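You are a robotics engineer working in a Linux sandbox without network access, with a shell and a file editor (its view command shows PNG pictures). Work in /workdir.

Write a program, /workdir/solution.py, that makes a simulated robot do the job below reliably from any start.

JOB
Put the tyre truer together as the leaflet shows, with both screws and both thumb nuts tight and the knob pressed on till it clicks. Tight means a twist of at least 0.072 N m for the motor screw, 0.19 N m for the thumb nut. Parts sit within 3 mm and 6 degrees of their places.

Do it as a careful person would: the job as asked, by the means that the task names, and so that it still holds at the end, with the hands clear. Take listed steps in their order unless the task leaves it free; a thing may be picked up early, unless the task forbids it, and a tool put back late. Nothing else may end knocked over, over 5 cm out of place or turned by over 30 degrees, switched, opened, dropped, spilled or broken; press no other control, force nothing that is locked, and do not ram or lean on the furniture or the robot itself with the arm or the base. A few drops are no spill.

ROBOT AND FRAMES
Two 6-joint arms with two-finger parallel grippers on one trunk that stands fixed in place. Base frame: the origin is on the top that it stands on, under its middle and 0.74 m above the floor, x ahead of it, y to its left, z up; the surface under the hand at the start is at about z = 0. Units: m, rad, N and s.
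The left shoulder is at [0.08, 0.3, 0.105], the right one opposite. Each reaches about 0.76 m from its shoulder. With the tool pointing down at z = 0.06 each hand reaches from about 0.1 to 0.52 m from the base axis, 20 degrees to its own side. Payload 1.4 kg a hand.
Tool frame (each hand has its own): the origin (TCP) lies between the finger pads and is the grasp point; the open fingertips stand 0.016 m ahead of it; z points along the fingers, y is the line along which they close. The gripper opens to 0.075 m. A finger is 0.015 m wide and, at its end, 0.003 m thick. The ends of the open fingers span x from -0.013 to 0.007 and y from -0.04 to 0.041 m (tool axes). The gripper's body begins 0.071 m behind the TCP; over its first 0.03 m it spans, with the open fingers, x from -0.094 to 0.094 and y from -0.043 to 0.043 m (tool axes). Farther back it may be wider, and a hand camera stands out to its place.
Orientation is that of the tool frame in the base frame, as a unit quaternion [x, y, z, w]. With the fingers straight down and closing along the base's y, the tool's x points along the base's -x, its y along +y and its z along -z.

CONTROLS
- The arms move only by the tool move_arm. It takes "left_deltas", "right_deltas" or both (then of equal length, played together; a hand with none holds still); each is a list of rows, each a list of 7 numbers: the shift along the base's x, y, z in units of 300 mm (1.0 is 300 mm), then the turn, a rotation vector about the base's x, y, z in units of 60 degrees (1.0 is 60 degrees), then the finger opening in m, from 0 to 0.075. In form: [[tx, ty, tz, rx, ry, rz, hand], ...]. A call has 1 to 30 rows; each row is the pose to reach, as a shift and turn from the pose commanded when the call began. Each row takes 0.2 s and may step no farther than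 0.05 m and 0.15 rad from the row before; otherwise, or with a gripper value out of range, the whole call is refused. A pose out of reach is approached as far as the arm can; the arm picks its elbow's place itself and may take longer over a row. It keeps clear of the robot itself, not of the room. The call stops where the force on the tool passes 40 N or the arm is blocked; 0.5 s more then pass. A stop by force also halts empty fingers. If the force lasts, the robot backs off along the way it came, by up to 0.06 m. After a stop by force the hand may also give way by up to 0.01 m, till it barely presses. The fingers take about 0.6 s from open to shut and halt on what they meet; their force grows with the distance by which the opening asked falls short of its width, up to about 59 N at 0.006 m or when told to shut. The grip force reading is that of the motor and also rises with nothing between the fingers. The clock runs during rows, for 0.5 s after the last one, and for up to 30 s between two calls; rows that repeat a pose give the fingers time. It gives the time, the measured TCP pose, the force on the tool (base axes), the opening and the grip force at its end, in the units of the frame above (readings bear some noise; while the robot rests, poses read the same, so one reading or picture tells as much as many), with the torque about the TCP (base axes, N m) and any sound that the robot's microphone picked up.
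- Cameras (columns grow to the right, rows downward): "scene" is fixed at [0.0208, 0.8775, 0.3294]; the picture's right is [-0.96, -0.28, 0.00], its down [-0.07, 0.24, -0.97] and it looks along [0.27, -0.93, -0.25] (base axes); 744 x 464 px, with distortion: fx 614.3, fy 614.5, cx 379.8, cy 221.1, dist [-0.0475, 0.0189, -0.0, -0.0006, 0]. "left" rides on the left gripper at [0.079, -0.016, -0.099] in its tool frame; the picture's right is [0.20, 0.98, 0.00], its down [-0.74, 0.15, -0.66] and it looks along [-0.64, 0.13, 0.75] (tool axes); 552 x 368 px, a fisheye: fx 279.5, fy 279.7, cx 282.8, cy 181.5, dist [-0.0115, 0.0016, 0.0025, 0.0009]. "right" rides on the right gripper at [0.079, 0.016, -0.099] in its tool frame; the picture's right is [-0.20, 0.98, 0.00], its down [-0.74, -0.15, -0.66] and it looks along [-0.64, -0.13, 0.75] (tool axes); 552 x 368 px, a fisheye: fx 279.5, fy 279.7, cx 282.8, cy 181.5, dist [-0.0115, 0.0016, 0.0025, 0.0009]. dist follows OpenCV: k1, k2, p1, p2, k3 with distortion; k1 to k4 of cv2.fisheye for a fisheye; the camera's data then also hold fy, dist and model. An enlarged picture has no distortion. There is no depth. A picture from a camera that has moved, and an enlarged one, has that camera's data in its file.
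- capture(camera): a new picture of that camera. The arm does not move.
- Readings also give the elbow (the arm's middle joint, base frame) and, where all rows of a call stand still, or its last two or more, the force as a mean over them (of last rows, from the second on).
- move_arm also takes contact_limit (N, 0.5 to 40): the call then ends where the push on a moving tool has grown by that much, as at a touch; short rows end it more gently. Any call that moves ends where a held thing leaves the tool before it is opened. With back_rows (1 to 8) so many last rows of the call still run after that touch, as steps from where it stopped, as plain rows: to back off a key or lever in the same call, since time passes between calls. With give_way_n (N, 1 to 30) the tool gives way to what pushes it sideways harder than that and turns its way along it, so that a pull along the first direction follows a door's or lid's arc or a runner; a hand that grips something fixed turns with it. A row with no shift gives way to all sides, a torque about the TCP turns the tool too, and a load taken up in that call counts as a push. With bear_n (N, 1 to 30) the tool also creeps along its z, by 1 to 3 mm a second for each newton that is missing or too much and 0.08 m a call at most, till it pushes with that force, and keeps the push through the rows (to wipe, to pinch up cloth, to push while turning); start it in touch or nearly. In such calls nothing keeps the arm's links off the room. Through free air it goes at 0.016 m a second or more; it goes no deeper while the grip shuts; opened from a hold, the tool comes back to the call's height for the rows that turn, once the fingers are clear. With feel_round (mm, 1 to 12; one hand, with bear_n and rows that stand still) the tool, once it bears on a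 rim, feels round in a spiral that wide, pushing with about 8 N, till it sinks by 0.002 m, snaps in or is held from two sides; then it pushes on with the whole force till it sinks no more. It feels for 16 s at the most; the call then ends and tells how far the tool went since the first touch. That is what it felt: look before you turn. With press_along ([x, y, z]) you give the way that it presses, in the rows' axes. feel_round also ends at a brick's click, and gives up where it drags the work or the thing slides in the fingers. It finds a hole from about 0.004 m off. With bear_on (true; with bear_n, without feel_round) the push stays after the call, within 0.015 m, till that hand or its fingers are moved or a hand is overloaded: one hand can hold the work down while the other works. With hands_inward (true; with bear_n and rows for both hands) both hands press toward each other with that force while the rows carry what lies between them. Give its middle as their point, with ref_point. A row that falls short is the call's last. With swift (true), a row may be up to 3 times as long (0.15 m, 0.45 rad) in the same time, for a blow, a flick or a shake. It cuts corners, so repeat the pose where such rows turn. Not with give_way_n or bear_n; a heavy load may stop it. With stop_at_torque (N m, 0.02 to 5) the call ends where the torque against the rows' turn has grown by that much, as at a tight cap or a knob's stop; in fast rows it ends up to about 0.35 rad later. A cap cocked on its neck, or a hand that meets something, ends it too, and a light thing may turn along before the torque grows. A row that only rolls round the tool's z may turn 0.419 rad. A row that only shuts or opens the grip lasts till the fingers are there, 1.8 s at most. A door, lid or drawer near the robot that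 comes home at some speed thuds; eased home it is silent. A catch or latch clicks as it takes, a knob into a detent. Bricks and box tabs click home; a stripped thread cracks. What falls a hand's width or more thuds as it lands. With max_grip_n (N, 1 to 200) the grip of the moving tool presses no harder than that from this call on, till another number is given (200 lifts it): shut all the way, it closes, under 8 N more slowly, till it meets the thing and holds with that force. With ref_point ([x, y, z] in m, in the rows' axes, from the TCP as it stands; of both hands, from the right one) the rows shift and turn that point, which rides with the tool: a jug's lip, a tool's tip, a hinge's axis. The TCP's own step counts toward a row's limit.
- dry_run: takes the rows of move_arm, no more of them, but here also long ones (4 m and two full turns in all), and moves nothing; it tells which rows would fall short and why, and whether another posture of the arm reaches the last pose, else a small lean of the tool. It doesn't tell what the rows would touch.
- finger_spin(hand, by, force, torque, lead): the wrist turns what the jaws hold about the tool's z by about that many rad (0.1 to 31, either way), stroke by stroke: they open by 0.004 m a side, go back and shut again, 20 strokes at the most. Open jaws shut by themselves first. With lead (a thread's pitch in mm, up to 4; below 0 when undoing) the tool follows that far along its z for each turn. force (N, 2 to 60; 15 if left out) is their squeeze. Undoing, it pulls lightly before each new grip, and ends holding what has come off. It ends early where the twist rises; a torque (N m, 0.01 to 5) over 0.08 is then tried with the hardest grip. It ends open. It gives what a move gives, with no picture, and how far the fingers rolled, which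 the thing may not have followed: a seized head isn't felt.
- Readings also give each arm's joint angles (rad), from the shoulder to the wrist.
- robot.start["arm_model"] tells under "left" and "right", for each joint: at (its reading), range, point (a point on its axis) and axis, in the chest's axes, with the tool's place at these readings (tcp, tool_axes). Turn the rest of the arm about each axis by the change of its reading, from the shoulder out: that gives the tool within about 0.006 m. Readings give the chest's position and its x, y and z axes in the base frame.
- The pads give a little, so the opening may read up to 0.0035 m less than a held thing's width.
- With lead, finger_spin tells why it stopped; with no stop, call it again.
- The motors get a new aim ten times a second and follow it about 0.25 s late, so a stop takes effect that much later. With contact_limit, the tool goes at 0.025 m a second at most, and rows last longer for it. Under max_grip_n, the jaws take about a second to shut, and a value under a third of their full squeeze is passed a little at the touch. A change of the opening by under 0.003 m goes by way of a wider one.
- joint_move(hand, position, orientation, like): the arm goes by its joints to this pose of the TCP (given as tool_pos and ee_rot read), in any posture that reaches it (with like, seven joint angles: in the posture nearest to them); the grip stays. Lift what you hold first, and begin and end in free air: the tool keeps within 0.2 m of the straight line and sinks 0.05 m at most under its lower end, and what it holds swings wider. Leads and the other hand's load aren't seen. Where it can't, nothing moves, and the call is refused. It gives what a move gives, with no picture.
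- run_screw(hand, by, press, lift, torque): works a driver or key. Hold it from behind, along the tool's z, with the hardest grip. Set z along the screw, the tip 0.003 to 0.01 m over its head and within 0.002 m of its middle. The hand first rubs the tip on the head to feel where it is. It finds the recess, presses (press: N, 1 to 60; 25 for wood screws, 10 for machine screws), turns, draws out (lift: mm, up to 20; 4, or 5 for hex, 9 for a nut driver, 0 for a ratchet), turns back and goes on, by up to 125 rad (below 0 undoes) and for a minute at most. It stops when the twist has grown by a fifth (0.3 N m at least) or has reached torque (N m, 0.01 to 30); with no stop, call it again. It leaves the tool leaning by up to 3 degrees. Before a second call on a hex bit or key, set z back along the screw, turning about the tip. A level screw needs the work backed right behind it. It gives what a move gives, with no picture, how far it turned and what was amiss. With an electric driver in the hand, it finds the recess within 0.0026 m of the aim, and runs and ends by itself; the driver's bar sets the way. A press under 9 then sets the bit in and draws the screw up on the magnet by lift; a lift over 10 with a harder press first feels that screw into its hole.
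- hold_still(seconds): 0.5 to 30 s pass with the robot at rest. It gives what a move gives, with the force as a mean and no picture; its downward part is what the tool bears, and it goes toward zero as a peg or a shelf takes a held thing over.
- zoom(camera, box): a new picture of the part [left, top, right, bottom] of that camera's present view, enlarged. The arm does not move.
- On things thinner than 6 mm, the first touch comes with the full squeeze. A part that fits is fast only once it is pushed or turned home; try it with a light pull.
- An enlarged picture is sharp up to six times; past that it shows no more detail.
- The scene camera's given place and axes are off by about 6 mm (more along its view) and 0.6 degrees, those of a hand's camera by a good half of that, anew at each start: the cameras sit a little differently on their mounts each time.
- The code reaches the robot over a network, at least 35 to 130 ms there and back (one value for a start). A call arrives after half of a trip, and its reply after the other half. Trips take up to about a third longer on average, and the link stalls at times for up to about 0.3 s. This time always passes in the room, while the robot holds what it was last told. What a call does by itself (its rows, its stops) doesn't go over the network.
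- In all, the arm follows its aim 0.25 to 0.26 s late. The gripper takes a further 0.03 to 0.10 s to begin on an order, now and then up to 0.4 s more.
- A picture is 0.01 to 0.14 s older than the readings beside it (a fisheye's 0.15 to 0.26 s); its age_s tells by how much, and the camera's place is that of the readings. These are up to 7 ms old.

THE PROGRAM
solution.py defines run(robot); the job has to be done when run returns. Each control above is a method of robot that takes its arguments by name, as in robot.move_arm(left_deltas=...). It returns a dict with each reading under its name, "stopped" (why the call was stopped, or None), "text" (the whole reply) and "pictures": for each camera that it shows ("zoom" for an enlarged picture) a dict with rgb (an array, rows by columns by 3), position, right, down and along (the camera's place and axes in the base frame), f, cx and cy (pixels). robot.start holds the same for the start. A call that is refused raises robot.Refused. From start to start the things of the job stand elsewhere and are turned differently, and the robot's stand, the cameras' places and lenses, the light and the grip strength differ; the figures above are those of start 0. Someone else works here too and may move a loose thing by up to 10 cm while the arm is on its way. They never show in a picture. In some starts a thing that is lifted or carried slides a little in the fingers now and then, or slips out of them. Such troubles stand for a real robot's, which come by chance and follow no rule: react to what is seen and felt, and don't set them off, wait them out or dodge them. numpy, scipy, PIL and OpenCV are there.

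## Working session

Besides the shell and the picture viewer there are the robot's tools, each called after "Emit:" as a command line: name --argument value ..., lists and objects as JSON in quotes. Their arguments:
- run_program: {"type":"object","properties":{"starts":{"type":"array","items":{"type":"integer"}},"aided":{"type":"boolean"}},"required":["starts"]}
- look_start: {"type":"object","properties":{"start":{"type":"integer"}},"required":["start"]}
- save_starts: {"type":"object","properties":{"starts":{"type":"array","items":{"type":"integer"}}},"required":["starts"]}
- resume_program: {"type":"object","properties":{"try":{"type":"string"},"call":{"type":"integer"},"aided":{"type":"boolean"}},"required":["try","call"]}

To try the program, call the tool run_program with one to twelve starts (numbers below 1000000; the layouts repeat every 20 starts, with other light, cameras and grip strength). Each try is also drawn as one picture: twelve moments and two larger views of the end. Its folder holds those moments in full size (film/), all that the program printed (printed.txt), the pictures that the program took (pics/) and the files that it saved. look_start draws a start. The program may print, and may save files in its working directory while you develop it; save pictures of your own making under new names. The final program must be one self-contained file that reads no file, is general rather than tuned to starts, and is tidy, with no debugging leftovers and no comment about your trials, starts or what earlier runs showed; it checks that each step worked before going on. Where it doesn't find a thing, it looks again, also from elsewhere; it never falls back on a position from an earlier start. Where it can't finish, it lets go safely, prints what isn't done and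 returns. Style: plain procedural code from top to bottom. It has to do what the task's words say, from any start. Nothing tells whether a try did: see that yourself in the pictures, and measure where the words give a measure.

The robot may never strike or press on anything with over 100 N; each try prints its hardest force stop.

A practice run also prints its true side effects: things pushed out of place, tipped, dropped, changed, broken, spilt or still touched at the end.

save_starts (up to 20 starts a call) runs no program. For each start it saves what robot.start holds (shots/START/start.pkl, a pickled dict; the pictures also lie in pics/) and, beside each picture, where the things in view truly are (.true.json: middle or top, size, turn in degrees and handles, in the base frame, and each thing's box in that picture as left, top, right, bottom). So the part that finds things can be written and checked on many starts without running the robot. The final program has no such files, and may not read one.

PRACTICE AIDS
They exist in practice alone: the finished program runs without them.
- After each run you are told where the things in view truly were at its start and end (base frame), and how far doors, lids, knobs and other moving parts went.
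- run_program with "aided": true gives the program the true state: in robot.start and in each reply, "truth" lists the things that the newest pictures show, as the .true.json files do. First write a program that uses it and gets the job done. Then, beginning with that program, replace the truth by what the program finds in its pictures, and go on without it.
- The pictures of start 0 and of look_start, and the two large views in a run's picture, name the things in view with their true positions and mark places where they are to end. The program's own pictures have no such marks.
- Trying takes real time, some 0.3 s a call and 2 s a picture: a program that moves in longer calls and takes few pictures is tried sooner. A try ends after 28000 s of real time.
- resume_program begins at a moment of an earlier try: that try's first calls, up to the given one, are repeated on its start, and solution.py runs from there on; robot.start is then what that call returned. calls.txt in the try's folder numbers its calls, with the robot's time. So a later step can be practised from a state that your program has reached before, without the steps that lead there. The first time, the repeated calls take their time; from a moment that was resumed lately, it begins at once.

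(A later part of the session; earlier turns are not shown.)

```bash
cd /workdir; cat mod/e_find.py mod/f_plan.py
```

```text
# ---------------------------------------------------------------- finding the parts

# Log of red over green, of blue over green and of brightness, each against the mat's; then their spreads.
LOOKS = {'mat': (0.02, 0.01, -0.05, 0.09, 0.05, 0.45), 'wood': (0.69, -0.05, 0.05, 0.055, 0.05, 0.4),
         'metal': (0.48, 0.19, 0.15, 0.08, 0.07, 0.45), 'dark': (0.44, 0.21, -0.95, 0.14, 0.08, 0.4),
         'brass': (0.6, -0.27, -0.05, 0.07, 0.08, 0.6), 'yellow': (0.65, -0.65, 0.25, 0.08, 0.15, 0.4),
         'orange': (0.88, -0.29, -0.1, 0.06, 0.07, 0.4), 'red': (1.55, 0.1, -0.9, 0.25, 0.12, 0.7)}
SHADES = [*LOOKS, 'other', 'covered']
ALIKE = [{'metal', 'dark'}, {'brass', 'yellow'}, {'brass', 'metal'}]
BODY = [box(-94, 9, -62, 62, -108, -55), box(-94, -25, -50, 50, -170, -108)]


def credit(expected, seen):
    """What a pixel says for a spot of a part; 'mat' stands for the ground round it."""
    if seen in ('mat', 'wood'):
        return 1.0 if expected == 'mat' else -1.0
    return 0.0 if seen == 'covered' else 1.0 if seen == expected else 0.3 if {seen, expected} in ALIKE else -0.3


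CREDIT = np.array([[credit(expected, seen) for seen in SHADES] for expected in SHADES], np.float32)


def own_hand(pic):
    """Where the picture shows its own gripper."""
    img = np.zeros(pic['rgb'].shape[:2], np.uint8)
    paint(img, pic, pic['fingers'] + BODY, tool_of(pic), 1, 0.003)
    return img > 0


def shades(pic):
    """Each pixel's place in SHADES."""
    if 'shades' not in pic:
        f, covered = np.log(cv2.GaussianBlur(pic['rgb'].astype(np.float32), (0, 0), 0.6) + 6), own_hand(pic)
        green = (mat_mask(pic) > 0) & ~covered
        if green.sum() > 3000 or 'green' not in arms[pic['hand']]:
            arms[pic['hand']]['green'] = np.median(f[green | ~green.any()][::7], 0)
        f -= arms[pic['hand']]['green']
        channels, least = (f[..., 0] - f[..., 1], f[..., 2] - f[..., 1], f[..., 1]), np.full(covered.shape, 14, np.float32)
        pic['shades'] = np.full(covered.shape, SHADES.index('other'), np.uint8)
        for i, look in enumerate(LOOKS.values()):
            d = sum(((c - mean) / spread) ** 2 for c, mean, spread in zip(channels, look[:3], look[3:]))
            pic['shades'][d < least], least = i, np.minimum(d, least)
        covered[[0, -1]] = covered[:, [0, -1]] = True
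        pic['shades'][covered] = SHADES.index('covered')
    return pic['shades']


def board_centre(pics):
    """The crossing of the grid about which the board's outline holds the most mat."""
    corner, size = np.array([-0.1, -0.85]), (90, 170)
    votes = sum(top_view(p, ((mat_mask(p) - 0.3) * ~own_hand(p)).astype(np.float32), p['T'], corner, size, 0.01) for p in pics)
    spots = corner + 0.01 * np.stack(np.indices(size), -1)
    centres = mat['origin'] + GRID * np.array([(i, j) for i in range(3, 12) for j in range(-6, 7)])
    return max(centres, key=lambda c: np.clip(votes, -0.5, 1)[(np.abs(spots - c) < BOARD - 0.005).all(-1)].sum())


def off_board(P):
    return (np.abs(P[..., :2] - world['board'][:2, 3]) - BOARD).max(-1)


def ground(P):
    return MAT_Z if world['board'] is None else np.where(off_board(P) < 0, MAT_Z, 0.0)


def assembly():
    return MODEL['bed'] + [solid for kind, at in world['fitted'] for solid in moved(MODEL[kind], at)]


def scene(without=None):
    """Everything that is known to stand about, as models with their poses."""
    m = mat['errors'][-3:]
    fixed = [(FEET, pose(rz(m[2]), [m[0], m[1], 0])), (FIXTURES, world['board']), (assembly(), world['bed'])]
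    loose = [(MODEL[part['kind']], part['pose']) for part in world['loose'] if part is not without]
    return [(model, O) for model, O in fixed + loose if O is not None]


def standing(model, R):
    """The model turned by R, with its middle over the origin and its lowest point at z = 0."""
    P = span(model) @ R.T
    return pose(R, -np.r_[(P.min(0) + P.max(0))[:2] / 2, P[:, 2].min()])


def template(model, rest):
    """Spots on the top of a resting model and round it, the look of each, and their spacing."""
    P = apply(rest, span(model))
    cell = np.sqrt(np.prod(np.ptp(P[:, :2], axis=0)) / 110)
    half = (P[:, :2].max(0) / cell).astype(int) + 4
    spots = (np.stack(np.indices(2 * half + 1), -1) - half).reshape(-1, 2) * cell
    eye = np.array([0, 0, 3.0])
    D = np.c_[spots, np.zeros(len(spots))] - eye
    depth = np.array([entry(s, apply(inv(rest), eye), D @ rest[:3, :3], -0.3 * MM) for s in model])
    hit = np.isfinite(depth.min(0))
    top = eye + D[hit] * depth.min(0)[hit, None]
    looks = [model[i]['look'] for i in depth.argmin(0)[hit]]
    apart = norm(spots[:, None] - top[:, :2])
    ring = np.nonzero(np.abs(apart.min(1) - 1.5 * MM - 1.5 * cell) < 0.5 * cell)[0]
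    P = np.vstack([top, np.c_[spots[ring], top[apart[ring].argmin(1), 2]]])
    return P, np.array([SHADES.index(look if look in LOOKS else 'other') for look in looks + ['mat'] * len(ring)]), cell


def view_weight(pic, P):
    """How well the picture shows these places from above."""
    v = pic['T'][:3, 3] - P
    steep = v[..., 2] / norm(v)
    shown = inside(pic, project(pic, apply(inv(pic['T']), P)), 0) & (steep > 0.45)
    return shown * steep ** 3 * np.minimum(pic['f'] / norm(v) / 1200, 2)


def agreement(views, P, table, R, places):
    """Mean credit of the spots P, turned by R, at each of many places."""
    total, seen = np.zeros(len(places)), np.full(len(places), 0.05 * len(P))
    for pic, shade in views:
        w = view_weight(pic, places)
        k = np.nonzero(w)[0]
        if len(k):
            C = inv(pic['T']).astype(np.float32)
            Q = apply(C, places[k]).astype(np.float32)[:, None] + (P @ (C[:3, :3] @ R).T).astype(np.float32)
            scale = np.float32(pic['f']) / np.maximum(Q[..., 2], np.float32(MM))
            u, v = [np.clip(Q[..., i] * scale + np.float32(c + 0.5), 0, shade.shape[1 - i] - 1).astype(np.int32)
                    for i, c in enumerate((pic['cx'], pic['cy']))]
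            found = shade[v, u]
            total[k] += w[k] * table[np.arange(len(P)), found].sum(1)
            shown = (found != SHADES.index('covered')).mean(1)
            seen[k] += w[k] * len(P) * np.sqrt(shown)
    return total / seen


def uncovered(pics, others):
    """The pictures' shades, without the things that are known already."""
    views = [(pic, shades(pic).copy()) for pic in pics]
    for pic, shade in views:
        for model, O in others:
            paint(shade, pic, model, O, SHADES.index('covered'), 0.002)
    return views


def lattice(low, high, step):
    return np.stack(np.meshgrid(*[np.arange(a, b + 1e-9, step) for a, b in zip(low, high)]), -1).reshape(-1, 2)


def guesses(model, rest, views, low, high, count):
    """The likeliest poses of a model that rests in this way within an area."""
    P, looks, cell = template(model, rest)
    table, step = CREDIT[looks], max(cell, 0.002)
    is_round = all(s['kind'] == 'hole' or (s['kind'] == 'rod' and s['axis'] == 2) for s in model) and abs(rest[2, 2]) > 0.9
    places = lattice(low, high, step)
    places = np.c_[places, ground(places)]
    middle = P[norm(P[:, :2]).argmin()][None]
    places = places[agreement(views, middle, np.where(CREDIT[:1] > 0, -1, CREDIT[:1] < 0), np.eye(3), places) > 0.2]
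    yaws = np.zeros(1) if is_round else np.arange(30) * np.pi / 15
    if not len(places):
        return []
    score, found = np.array([agreement(views, P[::2], table[::2], rz(yaw), places) for yaw in yaws]), []
    while len(found) < count and score.max() > 0.05:
        i, k = np.unravel_index(score.argmax(), score.shape)
        score[np.ix_(np.cos(yaws - yaws[i]) > 0.5, norm(places - places[k]) < 4 * step)] = -1
        near = lattice(places[k, :2] - step, places[k, :2] + step, step / 3)
        near, turns = np.c_[near, ground(near)], yaws[i] + (yaws[:1] if is_round else np.linspace(-0.15, 0.15, 7))
        fine = np.array([agreement(views, P, table, rz(yaw), near) for yaw in turns])
        i, k = np.unravel_index(fine.argmax(), fine.shape)
        found.append((fine.max(), pose(rz(turns[i]), near[k]) @ rest))
    return found


def shell(model, gap=0.003):
    """Points all over a model's surface."""
    P = []
    for solid in [s for s in model if s['kind'] in ('box', 'rod')]:
        C = corners(solid)
        if solid['kind'] == 'box':
            steps = [np.linspace(a, b, int((b - a) / gap) + 2) for a, b in zip(solid['lo'], solid['hi'])]
            Q = np.stack(np.meshgrid(*steps), -1).reshape(-1, 3)
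            P.append(Q[distance(solid, Q) > -1e-6])
        else:
            P += [C[:16] + u * (C[16:] - C[:16]) for u in np.linspace(0, 1, int(np.ptp(solid['a']) / gap) + 2)]
            P += [(end + end.mean(0)) / 2 for end in (C[:16], C[16:])]
    return np.vstack(P)


def grounded(model, O):
    """The pose moved up or down until the model touches the ground."""
    P = apply(O, shell(model))
    return shifted(O, UP * (ground(P) - P[:, 2]).max())


def obstacles(others):
    """The solids of these things, and the bounds of each in the outer axes."""
    solids = [(solid, inv(O), apply(O, corners(solid))) for model, O in others for solid in model if len(corners(solid))]
    return [s[:2] for s in solids], np.array([s[2].min(0) for s in solids]), np.array([s[2].max(0) for s in solids])


def room(P, near, most=0.02):
    """The least distance from the points to the obstacles, where that is under most."""
    solids, low, high = near
    apart = np.maximum(low - P.max(0), P.min(0) - high).max(1)
    for i in np.argsort(apart):
        if apart[i] < most:
            most = min(most, distance(solids[i][0], apply(solids[i][1], P)).min())
    return most


def lies_flat(kind, O, others):
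    """Whether nothing can be holding the part aslant: no board's edge and no other thing."""
    P = apply(O, shell(MODEL[kind]))
    edge = off_board(P)
    return kind != 'spindle' and (edge.max() < -0.002 or edge.min() > 0.002) and room(P, obstacles(others)) > 0.003


def best_views(pics, p, count):
    """Copies of the pictures that show a place best."""
    def worth(pic):
        u, v = np.clip(project(pic, apply(inv(pic['T']), p)), 0, np.array(pic['rgb'].shape[1::-1]) - 1).astype(int)
        return view_weight(pic, p) * (shades(pic)[v, u] != SHADES.index('covered'))
    return [dict(pic) for pic in sorted(pics, key=worth)[::-1][:count] if worth(pic) > 0]


def refit(kind, pics, O, others):
    """A lying part's pose from its edges, and the share of them that fit."""
    model = MODEL[kind]
    gap = np.ptp(span(model), axis=0).max() / 40
    reaches = np.geomspace(1.5 + 2.5 * gap / MM, 0.5, 15 if gap > MM else 6)
    starts, spread = [O, swung(O, apply(O, span(model).mean(0)), UP * np.pi)][:1 + (kind == 'clamp')], [0.004, 0.004, 0, 0, 0, 0.15]
    if not lies_flat(kind, O, others):
        spread, middle = [0.004, 0.004, 0.002, 0.1, 0.1, 0.15], apply(O, span(model).mean(0))
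        leans = np.arange(0, 0.75 if gap < MM else 0.3, 0.14) if abs(off_board(middle)) < 20 * gap and tilt(O) < 0.03 else [0]
        starts = [grounded(model, swung(T, middle, [0, -a, 0])) if a else T for T in starts for a in leans]
    return max((fit_edges(pics, model, T, spread, reaches, others, gap) for T in starts), key=lambda fit: fit[1])


def find(kind, pics, low, high, others, rests=(np.eye(3),)):
    """The pose of a part within an area, and how sure that is."""
    model, views, best = MODEL[kind], uncovered(pics, others), (None, 0.0)
    found = sorted([g for R in rests for g in guesses(model, standing(model, R), views, low, high, 3)], key=lambda g: -g[0])
    for score, O in [g for g in found[:4] if g[0] > found[0][0] - 0.15]:
        O, share = refit(kind, best_views(pics, apply(O, span(model).mean(0)), 4), O, others)
        if room(apply(O, shell(model)), obstacles(others)) > -0.003:
            best = max(best, (O, (score + share) / 2), key=lambda b: b[1])
            DBG.append((kind, score, share))  # dev
    return best
DBG = []  # dev


# ---------------------------------------------------------------- choosing grasps

LEANS = (0, 0.15, -0.15, 0.3, -0.3, 0.45, 0.6)
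ALL_ROUND = np.arange(24) * np.pi / 12
ALONG, ACROSS = (0, np.pi), (np.pi / 2, -np.pi / 2)


def pinch(at, yaw, lean, depth, aside=0.0):
    """Tool pose in a part's axes at which the fingertips reach depth past the point at (all in mm)."""
    return hand_pose(np.array(at) * MM, yaw, lean, yaw) @ pose(p=np.array([-aside, 0, depth - 15.5]) * MM)


def grasp(width, at, depth, yaws, leans, cost=0.0):
    """Tool poses that the part's symmetry makes one and the same grasp."""
    return dict(width=width * MM, cost=cost, poses=[pinch(at, yaw, lean, depth) for yaw in yaws for lean in leans])


GRASPS = {
    'knob': [grasp(22, (0, 0, 11), 5, ALL_ROUND, [lean]) for lean in LEANS],
    'motor': [grasp(53.3, (-14.65, -28.5, 25.6), 5.6, [yaw], [lean]) for yaw in ACROSS for lean in LEANS]
    + [grasp(28, (-12, -28.5, 25.6), 5, [yaw], [lean], 0.5) for yaw in ALONG for lean in LEANS],
    'screw': [grasp(8.7, (0, 0, 11.15), 3.15, ALL_ROUND, [lean]) for lean in LEANS],
    'spindle': [grasp(6.4, (0, 0, 15.8), -5, ACROSS, LEANS)]
    + [grasp(31.6, (0, 0, 15.8), 4, ALONG, [lean], 1.0) for lean in LEANS],
    'clamp': [grasp(25, (x, 0, 15.4), 3, [yaw], [lean], abs(x) / 60) for x in (0, -12, 12) for yaw in ALONG for lean in LEANS],
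    'nut': [grasp(24.6, (0, 0, 10), 4, ALL_ROUND, [lean]) for lean in LEANS],
    'block': [grasp(18.8, (x, 0, 34.5), 3.5, [yaw], [lean], abs(x) / 60) for x in (0, -15, 15) for yaw in ALONG for lean in LEANS],
}
# Heights over a part's seat (mm) at which it meets its pins and at which it is let go, and how far the jaws open then.
FIT = {'knob': (9.8, 0, 10), 'motor': (11, 0, 10), 'screw': (10.6, 6.7, 5), 'spindle': (8.6, 0, 8), 'clamp': (28, 6, 6),
       'nut': (9.3, 8, 12), 'block': (11, 4, 3)}


def finger_points(stations, gap):
    """Points on the outside of the finger on the side of +y, closed."""
    z, *sizes = np.array(FINGER[::-1]).T
    P = []
    for level in stations:
        x0, x1, thick = [np.interp(level, z, size) for size in sizes]
        P += [(x, y, level) for x in np.linspace(x0, x1, int((x1 - x0) / gap) + 2)
              for y in (0, thick * np.interp(x, (x0, x0 + 0.5 * (x1 - x0)), (0.6, 1)))]
    return np.array(P) * MM


FINGER_POINTS = [finger_points(np.linspace(16.5, -9, 11), 2.5), finger_points(np.linspace(-14, -50, 8), 6)]
# The gripper's body, the wrist, and the camera on its stalk.
BODY_POINTS = [shell([box(-94, 9, -45, 45, -101, -55)], 0.012), shell([rod(2, (-44, 0), -250, -101, 48)], 0.03),
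               shell([box(9, 98, -36, 36, -135, -82)], 0.015)]


def hand_points(opening):
    return [np.vstack([(P + [0, opening / 2, 0]) * [1, s, 1] for s in (-1, 1)]) for P in FINGER_POINTS] + BODY_POINTS


def clearance(clouds, T, near, most=0.008):
    """The least distance to the obstacles and the least height over the ground of points that ride on the tool."""
    height = np.inf
    for P in [apply(T, cloud) for cloud in clouds]:
        most, height = room(P, near, most), min(height, (P[:, 2] - ground(P)).min())
    return most, height


def effort(hand, T, opening, lift, near):
    """How awkward it is to work at the pose T and up to lift over it; inf where that can't be done."""
    free = spare(hand, T)
    free = min(free, spare(hand, shifted(T, UP * lift))) if free > 0.05 else free
    if free < 0.05:
        return np.inf
    clouds = hand_points(opening)
    clear, height = clearance(clouds, T, near)
    if clear < 0.7 * MM or height < MM:
        return np.inf
    clear = min(clear, clearance(clouds[:2], shifted(T, UP * 0.012), near)[0], clearance(clouds[1:], T, near)[1])
    return (3 * (1 - clear / 0.008) ** 2 + max(0, 1 - free / 0.2) ** 2 + 2 * np.arccos(min(-T[2, 2], 1)) ** 2
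            + (norm(T[:2, 3] - shoulder(hand)[:2]) / 0.52) ** 6)


def options(kind, O, slack, lift, near, among=None):
    """For each hand and grasp that can hold the part at O: the least effort, its tool pose in the part's axes, the opening."""
    found = {}
    for hand, i in among or [(hand, i) for hand in SIDE for i in range(len(GRASPS[kind]))]:
        entry = GRASPS[kind][i]
        for extra, cost in slack:
            opening = min(entry['width'] + extra, OPEN)
            best = min([(effort(hand, O @ G, opening, lift, near) + cost + entry['cost'], G, opening) for G in entry['poses']],
                       key=lambda option: option[0])
            if best[0] < found.get((hand, i), [np.inf])[0]:
                found[hand, i] = best
            if best[0] < 1.5:
                break
    return found


TO_TAKE = ((0.016, 0), (0.011, 0.3), (0.007, 1.0))


def free_spots(kind, near):
    """A few places on the mat, well apart, with room for the part whichever way it is turned."""
    radius, centre = norm(apply(standing(MODEL[kind], np.eye(3)), span(MODEL[kind]))[:, :2]).max(), world['board'][:2, 3]
    edge = BOARD - radius - 0.008
    places = [(room(np.array([[*p, MAT_Z + 0.003]]), near, radius + 0.035) - radius, p)
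              for p in lattice(centre - edge, centre + edge, 0.0125)]
    places = sorted([(abs(p[0] - 0.27) + 0.3 * abs(p[1]) - 6 * clear, *p) for clear, p in places if clear > 0.008])
    chosen = []
    for _, x, y in places:
        if len(chosen) < 5 and all(np.hypot(x - p[0], y - p[1]) > 0.09 for p in chosen):
            chosen.append(np.array([x, y, MAT_Z]))
    return chosen


def plan(part, seat):
    """The next carry toward a seat: the hand, its grasp, how it takes the part, how it lets go, and where if not there."""
    kind, near = part['kind'], obstacles(scene(part))
    mouth, release, slack = np.array(FIT[kind]) * MM
    takes = options(kind, part['pose'], TO_TAKE, 0.025, near)
    puts = options(kind, shifted(seat, UP * release), [(slack, 0)], mouth - release + 0.012, near)
    best, least = None, np.inf
    for key in takes.keys() & puts.keys():
        if takes[key][0] + 2 * puts[key][0] < least:
            best, least = (*key, takes[key], puts[key], None), takes[key][0] + 2 * puts[key][0]
    if not takes or not puts:
        return None
    detour = 5 if kind == 'screw' else 1.5
    floor = min(t[0] for t in takes.values()) + 2 * min(p[0] for p in puts.values()) + detour
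    takes, puts = [dict(sorted(found.items(), key=lambda item: item[1][0])[:8]) for found in (takes, puts)]
    yaws = (0,) if kind in ('knob', 'screw', 'nut') else ALL_ROUND[::2]
    for spot in free_spots(kind, near) if least > floor + 0.5 else ():
        for S in [pose(rz(yaw), spot) @ standing(MODEL[kind], np.eye(3)) for yaw in yaws]:
            again = options(kind, S, TO_TAKE[:1], 0.025, near, puts)
            downs = options(kind, S, TO_TAKE[1:2], 0.025, near, takes) if again else {}
            for key in downs:
                cost = detour + takes[key][0] + downs[key][0] + min(again[k][0] + 2 * puts[k][0] for k in again)
                if cost < least:
                    best, least = (*key, takes[key], downs[key], S), cost
        if least < floor + 1.5:
            break
    return best


# Turning by strokes: the height on the seated part down to which the fingers reach, how far aside on the pads its axis
# lies, the opening and the lift for going back (all in mm), and the leans to choose from.
STROKE = {'screw': (10.3, 2, 13.5, 8, (0.1, 0.18, 0.26)), 'nut': (5, 0, 40, 0, (0, 0.1, 0.2, 0.3, 0.4))}


def plan_strokes(kind, seat, near):
    """The hand, the tool's pose in the seat's axes at the start of a clockwise stroke, and the stroke's angle."""
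    level, aside, opening, lift, leans = STROKE[kind]
    shut, wide, step, best = hand_points(GRASPS[kind][0]['width']), hand_points(opening * MM), np.pi / 24, (0, None)
    for hand in SIDE:
        for lean in leans:
            G = pinch((0, 0, 0), 0, lean, 1, aside)
            G = shifted(G, UP * (level * MM - apply(G, shut[0])[:, 2].min()))
            poses = [shifted(seat @ pose(rz(-i * step)) @ G, UP * 0.002) for i in range(48)]
            passes = [min(spare(hand, T), spare(hand, shifted(T, UP * (lift + FIT[kind][1]) * MM))) > 0.06
                      and min(clearance(shut, T, near)[0], clearance(wide, shifted(T, UP * lift * MM), near)[0]) > 0.5 * MM
                      for T in poses] * 2
            ends = [ok and clearance(wide, T, near)[0] > 0 for ok, T in zip(passes, poses)] * 2
            for first, n in [(first, n) for first in range(48) for n in range(4, 27)]:
                if n * (1 - 0.6 * lean) > best[0] and ends[first] and ends[first + n] and all(passes[first:first + n]):
                    best = n * (1 - 0.6 * lean), (hand, pose(rz(-first * step)) @ G, n * step)
    return best[1]
```

```bash
cd /workdir; cat mod/g_move.py mod/h_work.py; cat exp/dev.py exp/m1.py build.py
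```

```text
# ---------------------------------------------------------------- getting about

def raised(hand, T, z):
    """T lifted to the height z and tipped outward as little as the arm needs."""
    p = np.r_[T[:2, 3], z]
    axis = -rz(bearing(hand, p))[:, 1]
    tries = (pose(turn(lean * axis) @ T[:3, :3], p) for lean in np.arange(0, 1.2, 0.03))
    best = (-np.inf, T)
    for lifted in tries:
        best = max(best, (spare(hand, lifted), lifted), key=lambda b: b[0])
        if best[0] > 0.03:
            break
    if best[0] < -0.03:
        raise Trouble('a pose is out of reach')
    return best[1]


def column(hand, T, z):
    """Poses straight up from T to the height z."""
    n = int(max(z - T[2, 3], 0) / 0.015 + 0.9)
    return [T] + [raised(hand, T, T[2, 3] + (z - T[2, 3]) * (i + 1) / n) for i in range(n)]


def bulk(hand, jaws):
    """Points on the hand and on what it holds, in the tool's axes."""
    load = arms[hand]['load']
    if load:
        return hand_points(load['width']) + [apply(load['held'], shell(MODEL[load['part']['kind']]))]
    return hand_points(jaws)


def surroundings(hand):
    load = arms[hand]['load']
    return obstacles(scene(load['part'] if load else None))


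def travel(hand, B, jaws=None, least=0.0):
    """Go up as far as the things on the way ask for, across by the joints, and down to the true pose B."""
    arm, A = arms[hand], tool_pose(hand)
    clouds, near = bulk(hand, max(arm['jaws'], jaws or 0)), surroundings(hand)
    for z in [*np.arange(max(min(A[2, 3], B[2, 3]), least), 0.18, 0.015), 0.18]:
        rise, fall = column(hand, A, z), column(hand, B, z)[::-1]
        a, b = read_angles(hand) if len(rise) == 1 else angles_for(hand, rise[-1]), angles_for(hand, fall[0])
        n = int(max(np.abs(b - a).max() / 0.1, norm(offset(rise[-1], fall[0])[:3]) / 0.035)) + 1
        across = [true_pose(hand, c)[0] for c in np.linspace(a, b, n + 1)[1:-1]]
        across = [T if T[2, 3] > z else raised(hand, T, z) for T in across]
        if all(min(clearance(clouds, T, near, 0.015)) > 0.014 for T in [rise[-1], *across, fall[0]]):
            break
    arm['lead'] = np.zeros(6)
    first = [command(hand, T) for T in rise[1:]]
    if jaws is not None and first and not arm['load']:
        done, first = glide(hand, first), []
    done = glide(hand, first + [command(hand, T) for T in across + fall + fall[-1:]], jaws)
    say('  travel', hand, 'z', round(z, 3), 'to', B[:3, 3] * 1e3, 't', link['reply']['t'])  # dev
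    check_load(hand)
    if not done:
        raise Trouble('the arm was stopped on its way')


def check_load(hand):
    """Make sure that the fingers still hold what they took."""
    load = arms[hand]['load']
    if load and not -0.004 < reading(hand, 'finger_gap') - load['width'] < 0.003:
        load['part'].update(pose=tool_pose(hand) @ load['held'], lost=True)
        arms[hand]['load'] = None
        raise Trouble(f"the {load['part']['kind']} slipped out of the fingers")


def leaning(hand, x, y, z, yaw):
    """The most upright pose at a place, mirrored for the right hand."""
    return raised(hand, hand_pose([x, y * SIDE[hand], z], yaw * SIDE[hand]), z)


def park(hand):
    if not arms[hand]['parked']:
        travel(hand, leaning(hand, 0.25, 0.42, 0.17, 0.5))
        arms[hand]['parked'] = True


def use(hand):
    park('left' if hand == 'right' else 'right')


def hover_over(hand, T, jaws=None):
    """Travel to the lowest pose over T that is well clear of everything, and choose the side to come in from."""
    use(hand)
    clouds, near = bulk(hand, jaws), surroundings(hand)
    lift = next(h for h in np.arange(0.012, 0.2, 0.004) if h > 0.07 or min(clearance(clouds, shifted(T, UP * h), near, 0.01)) > 0.009)
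    aside = 0.004 * rz(bearing(hand, T[:3, 3]))[:, 1]
    arms[hand]['side'] = max((1, -1), key=lambda s: clearance(clouds, shifted(T, s * aside + UP * 0.012), near)[0])
    above = raised(hand, T, T[2, 3] + lift)
    travel(hand, above, jaws)
    return above


def come_down(hand, T, lift):
    """Come down to a true pose, always from the same side, so that the joints' play is taken up alike each time."""
    goal, now, s = command(hand, T), arms[hand]['aim'], arms[hand]['side']
    top, sidestep = shifted(goal, UP * lift), s * np.r_[0.005 * rz(bearing(hand, T[:3, 3]))[:, 1], 0, 0, 0.03]
    up = [shifted(now, UP * (top[2, 3] - now[2, 3]))] * 2 if now[2, 3] < top[2, 3] else [pose(top[:3, :3], np.r_[top[:2, 3], now[2, 3]])]
    heights = [*np.arange(lift, 0.011, -0.004), *np.arange(min(lift, 0.01), 0.0005, -0.002), 0, 0]
    stops = up + [nudge(top, sidestep * u) for u in (1, 1, 0.5)] + [shifted(goal, UP * z) for z in heights]
    done = glide(hand, stops, step=0.02)
    check_load(hand)
    return done


def correct(hand, T, gain):
    """Learn from how far the tool has come to rest from T."""
    arm, error = arms[hand], offset(T, tool_pose(hand))
    limit = np.repeat([0.009, 0.05], 3)
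    arm['lead'] = np.clip(arm['lead'] + gain * error, -limit, limit)
    return error


def line_up(hand, T, lift=0.008):
    come_down(hand, T, lift)
    fix(hand)
    error = correct(hand, T, 0.85)
    say('    line up', error * 1e3)  # dev
    return error


# ---------------------------------------------------------------- looking for things

COUNT = {'motor': 1, 'block': 1, 'spindle': 1, 'clamp': 1, 'knob': 1, 'nut': 2, 'screw': 2}
# Where the left hand looks from (x, y, yaw); the right hand's are mirrored.
VIEWS = [(0.33, 0.24, -0.5), (0.44, 0.26, -0.1), (0.37, 0.35, 1.25), (0.36, 0.46, 1.3), (0.25, 0.4, 1.35), (0.28, 0.26, -1.38),
         (0.24, 0.24, -1.8), (0.24, 0.12, -1.63), (0.22, 0.02, -2.45), (0.34, 0.02, -1.7), (0.42, 0.08, -0.61)]
SURE = 0.56


def tour(hand, views, z, measure_tips=False):
    """Wide pictures from a row of places."""
    pics, tips = [], []
    for i, (x, y, yaw) in enumerate(views):
        travel(hand, leaning(hand, x, y, z, yaw), OPEN, z - 0.02)
        pics.append(fix(hand))
        keep(pics[-1], f'{hand}{i}')  # dev
        if measure_tips and i % 3 == 0:
            tips.append(fingertip_offset(hand)[0])
    if tips:
        arms[hand]['mount'] = shifted(arms[hand]['mount'], -np.median(tips, 0))
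        say('tips', np.array(tips) * 1e3)  # dev
        solve_errors()
    park(hand)
    return [pic for pic in pics if pic['fixed']]


def first_look():
    """Measure both arms on the mat's grid, and the board's place on it."""
    world.update(board=None, bed=None, fitted=[], loose=[])
    for hand in SIDE:
        glide(hand, [command(hand, T) for T in column(hand, tool_pose(hand), 0.16)])
    left, right = [tour(hand, VIEWS, 0.17, True) for hand in SIDE]
    if min(len(left), len(right)) < 3:
        raise Trouble('the mat was not found')
    slip = np.r_[board_centre(left) - board_centre(right), 0]
    say('slip', slip)  # dev
    for pic in right:
        pic['T'] = shifted(pic['T'], slip)
    for taken in mat['fixes']:
        taken['camera'] = shifted(taken['camera'], slip * (taken['hand'] == 'right'))
    for _ in range(3):
        solve_errors()
    world['board'] = pose(p=[*board_centre(left), MAT_Z])
    return left + right


def work_area():
    x, y = world['board'][:2, 3]
    return np.array([0.06, max(y - 0.45, -0.6)]), np.array([x + 0.17, min(y + 0.45, 0.6)])


def spot_things(pics, rests=(np.eye(3),)):
    """Add to the world what the pictures show of the things that are not known yet; True once all are."""
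    if world['bed'] is None:
        O, sure = find('bed', pics, *work_area(), scene())
        say('found bed', round(sure, 2), O is not None and O[:3, 3] * 1e3)  # dev
        if sure < SURE:
            return False
        world['bed'] = O
    for kind in COUNT:
        while missing(kind):
            O, sure = find(kind, pics, *work_area(), scene(), rests)
            say('found', kind, round(sure, 2), O is not None and (O[:3, 3] * 1e3, round(np.degrees(heading(O))), round(np.degrees(tilt(O)))))  # dev
            if sure < SURE:
                break
            world['loose'].append(dict(kind=kind, pose=O, lost=False))
    return not any(map(missing, COUNT))


def missing(kind):
    return COUNT[kind] - sum(part['kind'] == kind for part in world['loose']) - sum(k == kind for k, _ in world['fitted'])


def search_all(pics):
    """Find the bed and every part, looking again from other places as long as any is missing."""
    for shift in ((0.02, 0.04, 0.2), (-0.03, -0.03, -0.2)):
        if pics and spot_things(pics):
            return
        for hand in SIDE:
            use(hand)
            pics = pics[-22:] + tour(hand, np.array(VIEWS) + shift, 0.15)
    spot_things(pics)


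def middle_of(kind, O):
    """The middle of a part at a pose, and its radius."""
    P = span(MODEL[kind])
    middle = (P.min(0) + P.max(0)) / 2
    return apply(O, middle), norm(P - middle).max()


def close_up(hand, kind, O):
    """A wide picture and an enlarged one of where a part is expected."""
    middle, radius = middle_of(kind, O)
    return [fix(hand), look_at(hand, middle, 1.1 * radius + 0.012)]


def follow_bed(pics, others, reach=3):
    """Bring the bed's pose up to date."""
    O, share = fit_edges(pics, assembly(), world['bed'], [0.003, 0.003, 0, 0, 0, 0.03], np.geomspace(reach, 0.4, 6), others, 1.5 * MM)
    if share < 0.5:
        say('bed share', share)  # dev
        O, share = fit_edges(pics, assembly(), world['bed'], [0.01, 0.01, 0, 0, 0, 0.1], np.geomspace(12, 0.4, 18), others, 2.5 * MM)
    if share < 0.4:
        raise Trouble('the bed is not where it was')
    say('      bed', offset(O, world['bed'])[[0, 1, 5]] * 1e3, round(share, 2))  # dev
    world['bed'] = O


# ---------------------------------------------------------------- taking and putting

def look_again(hand, part):
    """Bring a lying part's pose up to date."""
    kind, old = part['kind'], part['pose']
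    pics = close_up(hand, kind, old)
    O, share = refit(kind, pics[1:], old, scene(part))
    say('    look', kind, offset(O, old) * 1e3, round(share, 2), pics[0]['fixed'])  # dev
    keep(pics[1], 'look', (MODEL[kind], O))  # dev
    if share < 0.45:
        part['lost'] = True
        raise Trouble(f'the {kind} is not where it was')
    part['pose'] = O
    if norm(offset(O, old)[3:]) > 0.2:
        raise Trouble(f'the {kind} lies otherwise than planned for')


def look_in_hand(pic, load):
    """Bring a held part's pose in the tool's axes up to date."""
    kind = load['part']['kind']
    own = dict(pic, T=arms[pic['hand']]['mount'])
    load['held'], share = fit_edges([own], MODEL[kind], load['held'], [0.002, 0.001, 0.0005, 0.02, 0.05, 0.02],
                                    (2.5, 1.8, 1.3, 1, 0.7, 0.5, 0.4), gap=middle_of(kind, load['held'])[1] / 25, anchor=load['anchor'],
                                    others=[(assembly(), inv(tool_of(pic)) @ world['bed'])])
    say('      in hand', offset(load['held'], load['anchor']) * 1e3, round(share, 2))  # dev
    keep(pic, 'hand', (MODEL[kind], tool_of(pic) @ load['held']))  # dev
    return share


def take(hand, part, width, G, opening):
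    """Grip a lying part with the tool at G in its axes, and lift it a little."""
    kind = part['kind']
    above = hover_over(hand, part['pose'] @ G, opening)
    look_again(hand, part)
    top = apply(part['pose'], span(MODEL[kind]))[:, 2].max()
    lift = np.clip(top + 0.003 - apply(part['pose'] @ G, [0, 0, 0.0155])[2], 0.008, 0.016)
    line_up(hand, shifted(part['pose'] @ G, UP * (lift + 0.003)))
    for attempt in range(5):
        come_down(hand, part['pose'] @ G, lift)
        look_again(hand, part)
        error = correct(hand, part['pose'] @ G, 0.7)
        say('    at grasp', error * 1e3)  # dev
        if norm(error[:2]) < 0.0011 + 0.0004 * attempt and abs(error[2]) < 0.0014 + 0.0003 * attempt:
            break
    else:
        raise Trouble(f'the fingers did not get round the {kind}')
    gap = set_jaws(hand, 0, 5, max_grip_n=200)
    say('  gripped', kind, gap * 1e3, reading(hand, 'finger_force'))  # dev
    pics = close_up(hand, kind, part['pose'])
    held = nudge(np.eye(4), offset(inv(tool_pose(hand)) @ part['pose'] @ G, np.eye(4)) * [1, 0, 1, 0, 1, 0]) @ inv(G)
    load = arms[hand]['load'] = dict(part=part, width=width, held=held, anchor=held)
    check_load(hand)
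    look_in_hand(pics[1], load)
    load['anchor'] = load['held']


def let_go(hand, slack):
    arm = arms[hand]
    load, arm['load'] = arm['load'], None
    load['part']['pose'] = tool_pose(hand) @ load['held']
    set_jaws(hand, load['width'] + slack)


def set_down(hand, S, G):
    """Put the held part on the mat at the pose S."""
    load = arms[hand]['load']
    kind = load['part']['kind']
    hover_over(hand, S @ inv(load['held']))
    look_in_hand(close_up(hand, kind, tool_pose(hand) @ load['held'])[1], load)
    T = S @ inv(load['held'])
    line_up(hand, shifted(T, UP * 0.007))
    for press in (0.002, 0.004, 0.007):
        come_down(hand, shifted(T, -UP * press), 0.01)
        fix(hand)
        say('    set down', offset(T, tool_pose(hand)) * 1e3, reading(hand, 'force'))  # dev
        if tool_pose(hand)[2, 3] < T[2, 3] + 0.0007:
            break
    let_go(hand, 0.011)
    load['part']['pose'] = grounded(MODEL[kind], pose(S[:3, :3], load['part']['pose'][:3, 3]))


def study(hand, load):
    """Measure the bed and the held part afresh; the part's pose and the enlarged picture."""
    kind = load['part']['kind']
    pics = close_up(hand, kind, tool_pose(hand) @ load['held'])
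    look_in_hand(pics[1], load)
    follow_bed(pics, [(MODEL[kind], tool_pose(hand) @ load['held'])])
    return tool_pose(hand) @ load['held'], pics[1]


def put_in(hand, at):
    """Bring the held part on to its pins, or into its hole, and push it down to where it is let go."""
    arm = arms[hand]
    load, kind = arm['load'], arm['load']['part']['kind']
    mouth, release, slack = np.array(FIT[kind]) * MM
    dip = min(0.006, mouth - release + 0.002)

    def tool_at(height):
        return shifted(world['bed'] @ at, UP * height) @ inv(load['held'])

    above = hover_over(hand, tool_at(mouth))
    study(hand, load)
    if above[2, 3] > tool_at(mouth + 0.02)[2, 3]:
        line_up(hand, raised(hand, tool_at(mouth), above[2, 3] - 0.008))
    for _ in range(2):
        line_up(hand, tool_at(mouth + 0.005))
    study(hand, load)
    for attempt in range(24):
        seek = 0.0004 * np.sqrt(max(attempt - 3, 0)) * rz(2.4 * attempt)[:, 0]
        come_down(hand, shifted(tool_at(mouth - dip), seek), dip + 0.007)
        O, pic = study(hand, load)
        rim = shifted(world['bed'] @ at, UP * mouth)
        say('    try', attempt, offset(O, rim) * 1e3, 'F', reading(hand, 'force'))  # dev
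        if O[2, 3] < rim[2, 3] - min(0.002, 0.6 * (mouth - release)):
            break
        if O[2, 3] > rim[2, 3] + 0.001 and reading(hand, 'force')[2] < 2 and attempt < 2:
            arm['lead'][2] -= 0.002
        error = offset(shifted(rim, seek), O)
        arm['lead'] += error * [0.7, 0.7, 0, 0.5, 0.5, 0.5]
    else:
        raise Trouble(f'the {kind} would not go in')
    for press in (0.002, 0.005, 0.009, 0.014):
        goal = arm['aim'].copy()
        goal[2, 3] = command(hand, tool_at(release - press))[2, 3]
        glide(hand, [goal, goal], step=0.003)
        clicked = bool(link['reply'].get('heard'))
        check_load(hand)
        O, _ = study(hand, load)
        height = (O - world['bed'] @ at)[2, 3]
        say('    pushed', press, height * 1e3, 'F', reading(hand, 'force'))  # dev
        if clicked if kind == 'knob' else height < release + 0.001 or kind in STROKE:
            break
    glide(hand, [shifted(arm['aim'], UP * (press - 0.002))] * 2)
    let_go(hand, slack)
    return clicked


def height_over_seat(hand, kind, at, low, high):
    """Measure how a part stands on its pins: its pose, and the share of its edges that fit."""
    pics = close_up(hand, kind, shifted(world['bed'] @ at, UP * (low + high) / 2))
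    follow_bed(pics, [(MODEL[kind], shifted(world['bed'] @ at, UP * (low + high) / 2))], 2)
    seat, others, gap = world['bed'] @ at, [(assembly(), world['bed'])], middle_of(kind, at)[1] / 25
    O = search_edges(pics[1:], MODEL[kind], [shifted(seat, UP * z) for z in np.arange(low, high, 0.0002)], others, gap)
    free = 0.0 if kind in STROKE else 0.05
    O, share = fit_edges(pics[1:], MODEL[kind], O, [0.0003, 0.0003, 0.003, free, free, free / 5], (1.5, 1, 0.7, 0.5, 0.4)[2 * (free == 0):], others, gap)
    keep(pics[1], 'seat', (MODEL[kind], O))  # dev
    say('    over seat', offset(O, seat) * 1e3, round(share, 2))  # dev
    return O, share


# ---------------------------------------------------------------- turning screws and nuts

GRIP = {'screw': 55, 'nut': 30}


def tighten(part, at):
    """Turn a screw or a nut down stroke by stroke, until it is seated and the fingers slip on it."""
    kind = part['kind']
    _, _, opening, lift, _ = STROKE[kind]
    opening, lift, height = opening * MM, lift * MM, FIT[kind][1] * MM
    strokes = plan_strokes(kind, world['bed'] @ at, obstacles(scene(part)))
    if strokes is None:
        raise Trouble(f'no hand can turn the {kind}')
    hand, G, sweep = strokes
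    say('strokes', hand, np.degrees(sweep), 'lean', np.arccos(-G[2, 2]), 'yaw', np.degrees(heading(world['bed'] @ at @ G @ pose(FLIP))))  # dev
    angles = np.linspace(0, sweep, int(sweep / 0.135) + 2)

    def arc(up=0.0):
        rise = np.clip(height - 0.002, 0, 0.003) if kind == 'screw' else max(height, 0)
        return [shifted(world['bed'] @ at @ pose(rz(-a)) @ G, UP * (rise + up)) for a in angles]

    hover_over(hand, arc()[0], opening)
    O, _ = height_over_seat(hand, kind, at, -0.001, FIT[kind][0] * MM + 0.002)
    part['pose'], height = O, (O - world['bed'] @ at)[2, 3]
    line_up(hand, arc(0.012)[0])
    come_down(hand, arc()[0], 0.012)
    tight = 0
    for stroke in range(70):
        O, share = height_over_seat(hand, kind, at, height - 0.0015, height + 0.001)
        part['pose'], height = O, (O - world['bed'] @ at)[2, 3]
        for _ in range(3):
            error = correct(hand, arc()[0], 0.5)
            say('    start', error * 1e3, 'lead', arms[hand]['lead'][:3] * 1e3)  # dev
            if norm(error[:2]) < 0.003 and -0.002 < error[2] < 0.0025:
                break
            come_down(hand, arc()[0], 0.008)
            fix(hand)
        aims = [command(hand, T) for T in arc(-0.001)]
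        glide(hand, [arms[hand]['aim']] * 2 + aims[1:] + aims[-1:], 0, max_grip_n=GRIP[kind], **EXTRA.get(kind, {}))
        twist = reading(hand, 'wrist_torque')[2]
        say('  stroke', stroke, 'height', round(height * 1e3, 2), 'twist', reading(hand, 'wrist_torque'), 'F', reading(hand, 'force'), 'gap', reading(hand, 'finger_gap') * 1e3, reading(hand, 'finger_force'), 't', link['reply']['t'])  # dev
        tight = tight + 1 if twist > 0.14 and height < 0.0012 else 0
        if tight == 2:
            set_jaws(hand, opening)
            return
        back = [command(hand, T) for T in arc(lift)[::-1]]
        back = back[int(np.argmin([norm(offset(T, arms[hand]['aim'])[3:]) for T in back])):]
        down = [command(hand, arc(lift * u)[0]) for u in ((1, 0.7, 0.4, 0.2, 0, 0) if lift else (0,))]
        glide(hand, [arms[hand]['aim']] * 2 + back[:1] + back + down, opening)
    raise Trouble(f'the {kind} did not get tight')
EXTRA = {'nut': dict(stop_at_torque=0.3)}


# ---------------------------------------------------------------- the job

def fit(part, at):
    """One carry of a part toward its seat; True once it is there."""
    kind = part['kind']
    route = plan(part, world['bed'] @ at)
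    if route is None:
        raise Trouble(f'no hand can take the {kind}')
    hand, i, (_, G, opening), (_, H, _), stage = route
    say('PLAN', kind, hand, i, round(route[2][0], 1), round(route[3][0], 1), 'stage', stage is not None and stage[:3, 3] * 1e3, 't', link['reply']['t'])  # dev
    take(hand, part, GRASPS[kind][i]['width'], G, opening)
    load = arms[hand]['load']
    load['held'] = load['anchor'] = load['held'] @ G @ inv(H)
    if stage is not None:
        set_down(hand, stage, H)
        return False
    put_in(hand, at)
    if kind in STROKE:
        tighten(part, at)
    else:
        glide(hand, [shifted(arms[hand]['aim'], UP * 0.012)] * 2)
        O, share = height_over_seat(hand, kind, at, -0.002, FIT[kind][0] * MM + 0.002)
        part['pose'] = O
        if share < 0.45 or np.abs(apply(O, span(MODEL[kind])) - apply(world['bed'] @ at, span(MODEL[kind])))[:, 2].max() > 0.002:
            raise Trouble(f'the {kind} is not seated')
    world['loose'] = [other for other in world['loose'] if other is not part]
    world['fitted'].append((kind, at))
    return True


def do_steps():
    for kind, at in STEPS[len(world['fitted']):]:
        part = next(part for part in world['loose'] if part['kind'] == kind)
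        for _ in range(3):
            if fit(part, at):
                break
        checkpoint(f'step{len(world["fitted"])}')  # dev
import pickle, time, traceback, os
np.set_printoptions(precision=2, suppress=True, linewidth=200)
LOG = open('log.txt', 'w', buffering=1)
PICF = open('pics.pkl', 'wb')
T0 = time.time()
NP = [0]
def say(*a): print(round(time.time() - T0), *[round(float(x), 2) if isinstance(x, (float, np.floating)) else x for x in a], file=LOG)
def keep(pic, tag, *fits):
    q = {k: v for k, v in pic.items() if k not in ('tone', 'shades', 'rgb')}
    q.update(png=cv2.imencode('.png', pic['rgb'])[1], tag=tag, fits=fits, mount=arms[pic['hand']]['mount'], world=pickle.dumps(world), n=NP[0])
    pickle.dump(q, PICF); PICF.flush(); LOG.write(f'                                   pic {NP[0]} {tag}\n') if tag in ('lost',) else None; NP[0] += 1
class Counting:
    def __init__(self, robot): self.robot, self.n, self.start, self.Refused = robot, 0, robot.start, robot.Refused
    def __getattr__(self, name):
        def call(**k):
            self.n += 1; return getattr(self.robot, name)(**k)
        return call
def checkpoint(name):
    r = link['robot']; r.n += 0
    link['reply'] = r.hold_still(seconds=0.5)
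    pickle.dump(dict(arms=arms, mat=mat, world=world), open(name + '.pkl', 'wb')); say('CHECKPOINT', name, 'call', r.n, 't', link['reply']['t'], 'pic', NP[0], 'cpu', time.process_time())
def restore(robot, path):
    link.update(robot=robot, reply=robot.start); s = pickle.load(open(path, 'rb')); arms.update(s['arms']); mat.update(s['mat']); world.update(s['world'])
def run(robot):
    try: main(Counting(robot))
    except Exception: say(traceback.format_exc())
    say('END t', link['reply']['t'], 'cpu', time.process_time())
def main(robot):
    connect(robot)
    search_all(first_look())
    checkpoint('survey')
    do_steps()
    for hand in SIDE: park(hand)
import sys,glob
src=''.join(open(p).read() for p in sorted(glob.glob('/workdir/mod/*.py')))
open('/workdir/lib.py','w').write(src+'\ndef say(*a): pass\ndef keep(*a): pass\n')
if len(sys.argv)>1:
    for e in sys.argv[1:]: src+='\n\n'+open(e).read()
    open('/workdir/solution.py','w').write(src)
```

```bash
cd /workdir; python build.py exp/dev.py exp/m1.py; python -c "import ast;ast.parse(open('solution.py').read())"; cat tmp/last.sh tmp/show.py; ls runs | tail -5
```

```text
cd /workdir; d=$(ls -d runs/* | tail -1); cat $d/log.txt | sed 's/\], \[/\n/g' | tail -${1:-80}; tail -1 $d/calls.txt; python tmp/show.py - $2
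import sys;sys.path.insert(0,'/workdir');sys.path.insert(0,'/workdir/src')
from lib import *
from mont import montage
import pickle,glob
np.set_printoptions(precision=2, suppress=True, linewidth=200)
def pics_of(run):
    d=sorted(glob.glob(f'/workdir/runs/{run}*/pics.pkl'))[-1] if run!='-' else sorted(glob.glob('/workdir/runs/*/pics.pkl'))[-1]
    L=[];f=open(d,'rb')
    while True:
        try:L.append(pickle.load(f))
        except Exception:break
    return d,L
def opened(p):
    p=dict(p,rgb=cv2.imdecode(p['png'],1));arms.setdefault(p['hand'],{})['mount']=p['mount'];world.update(pickle.loads(p['world']));mat.setdefault('errors',np.zeros(47));return p
def drawn(p,fits=None,bed=True):
    p=opened(p);im=p['rgb'].copy();fits=list(p['fits'] if fits is None else fits)
    B=[(assembly(),world['bed'])] if world.get('bed') is not None else []
    for j,(m,O) in enumerate(fits+B[:bed]):
        P,_=seen_edges(p,m,O,B if j<len(fits) else fits,0.0008 if j<len(fits) else 0.002)
        for u in project(p,apply(inv(p['T'])@O,P)):cv2.circle(im,(int(round(u[0]*4)),int(round(u[1]*4))),4,(0,255,255) if j<len(fits) else (255,0,255),-1,cv2.LINE_AA,2)
    return im
if __name__=='__main__':
    d,L=pics_of(sys.argv[1]);I=list(range(len(L)))
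    if len(sys.argv)>2:I=list(eval(sys.argv[2]))
    print(d,len(L));n=len(I);cols=2 if n<5 else 3 if n<7 else 4 if n<13 else 5 if n<21 else 6
    montage([drawn(L[i]) for i in I],cols,size=min(552,1500//cols),labels=[f"{i%len(L)} {L[i]['tag']}" for i in I])
030_start15
030_start16
030_start17
030_start18
030_start19
```

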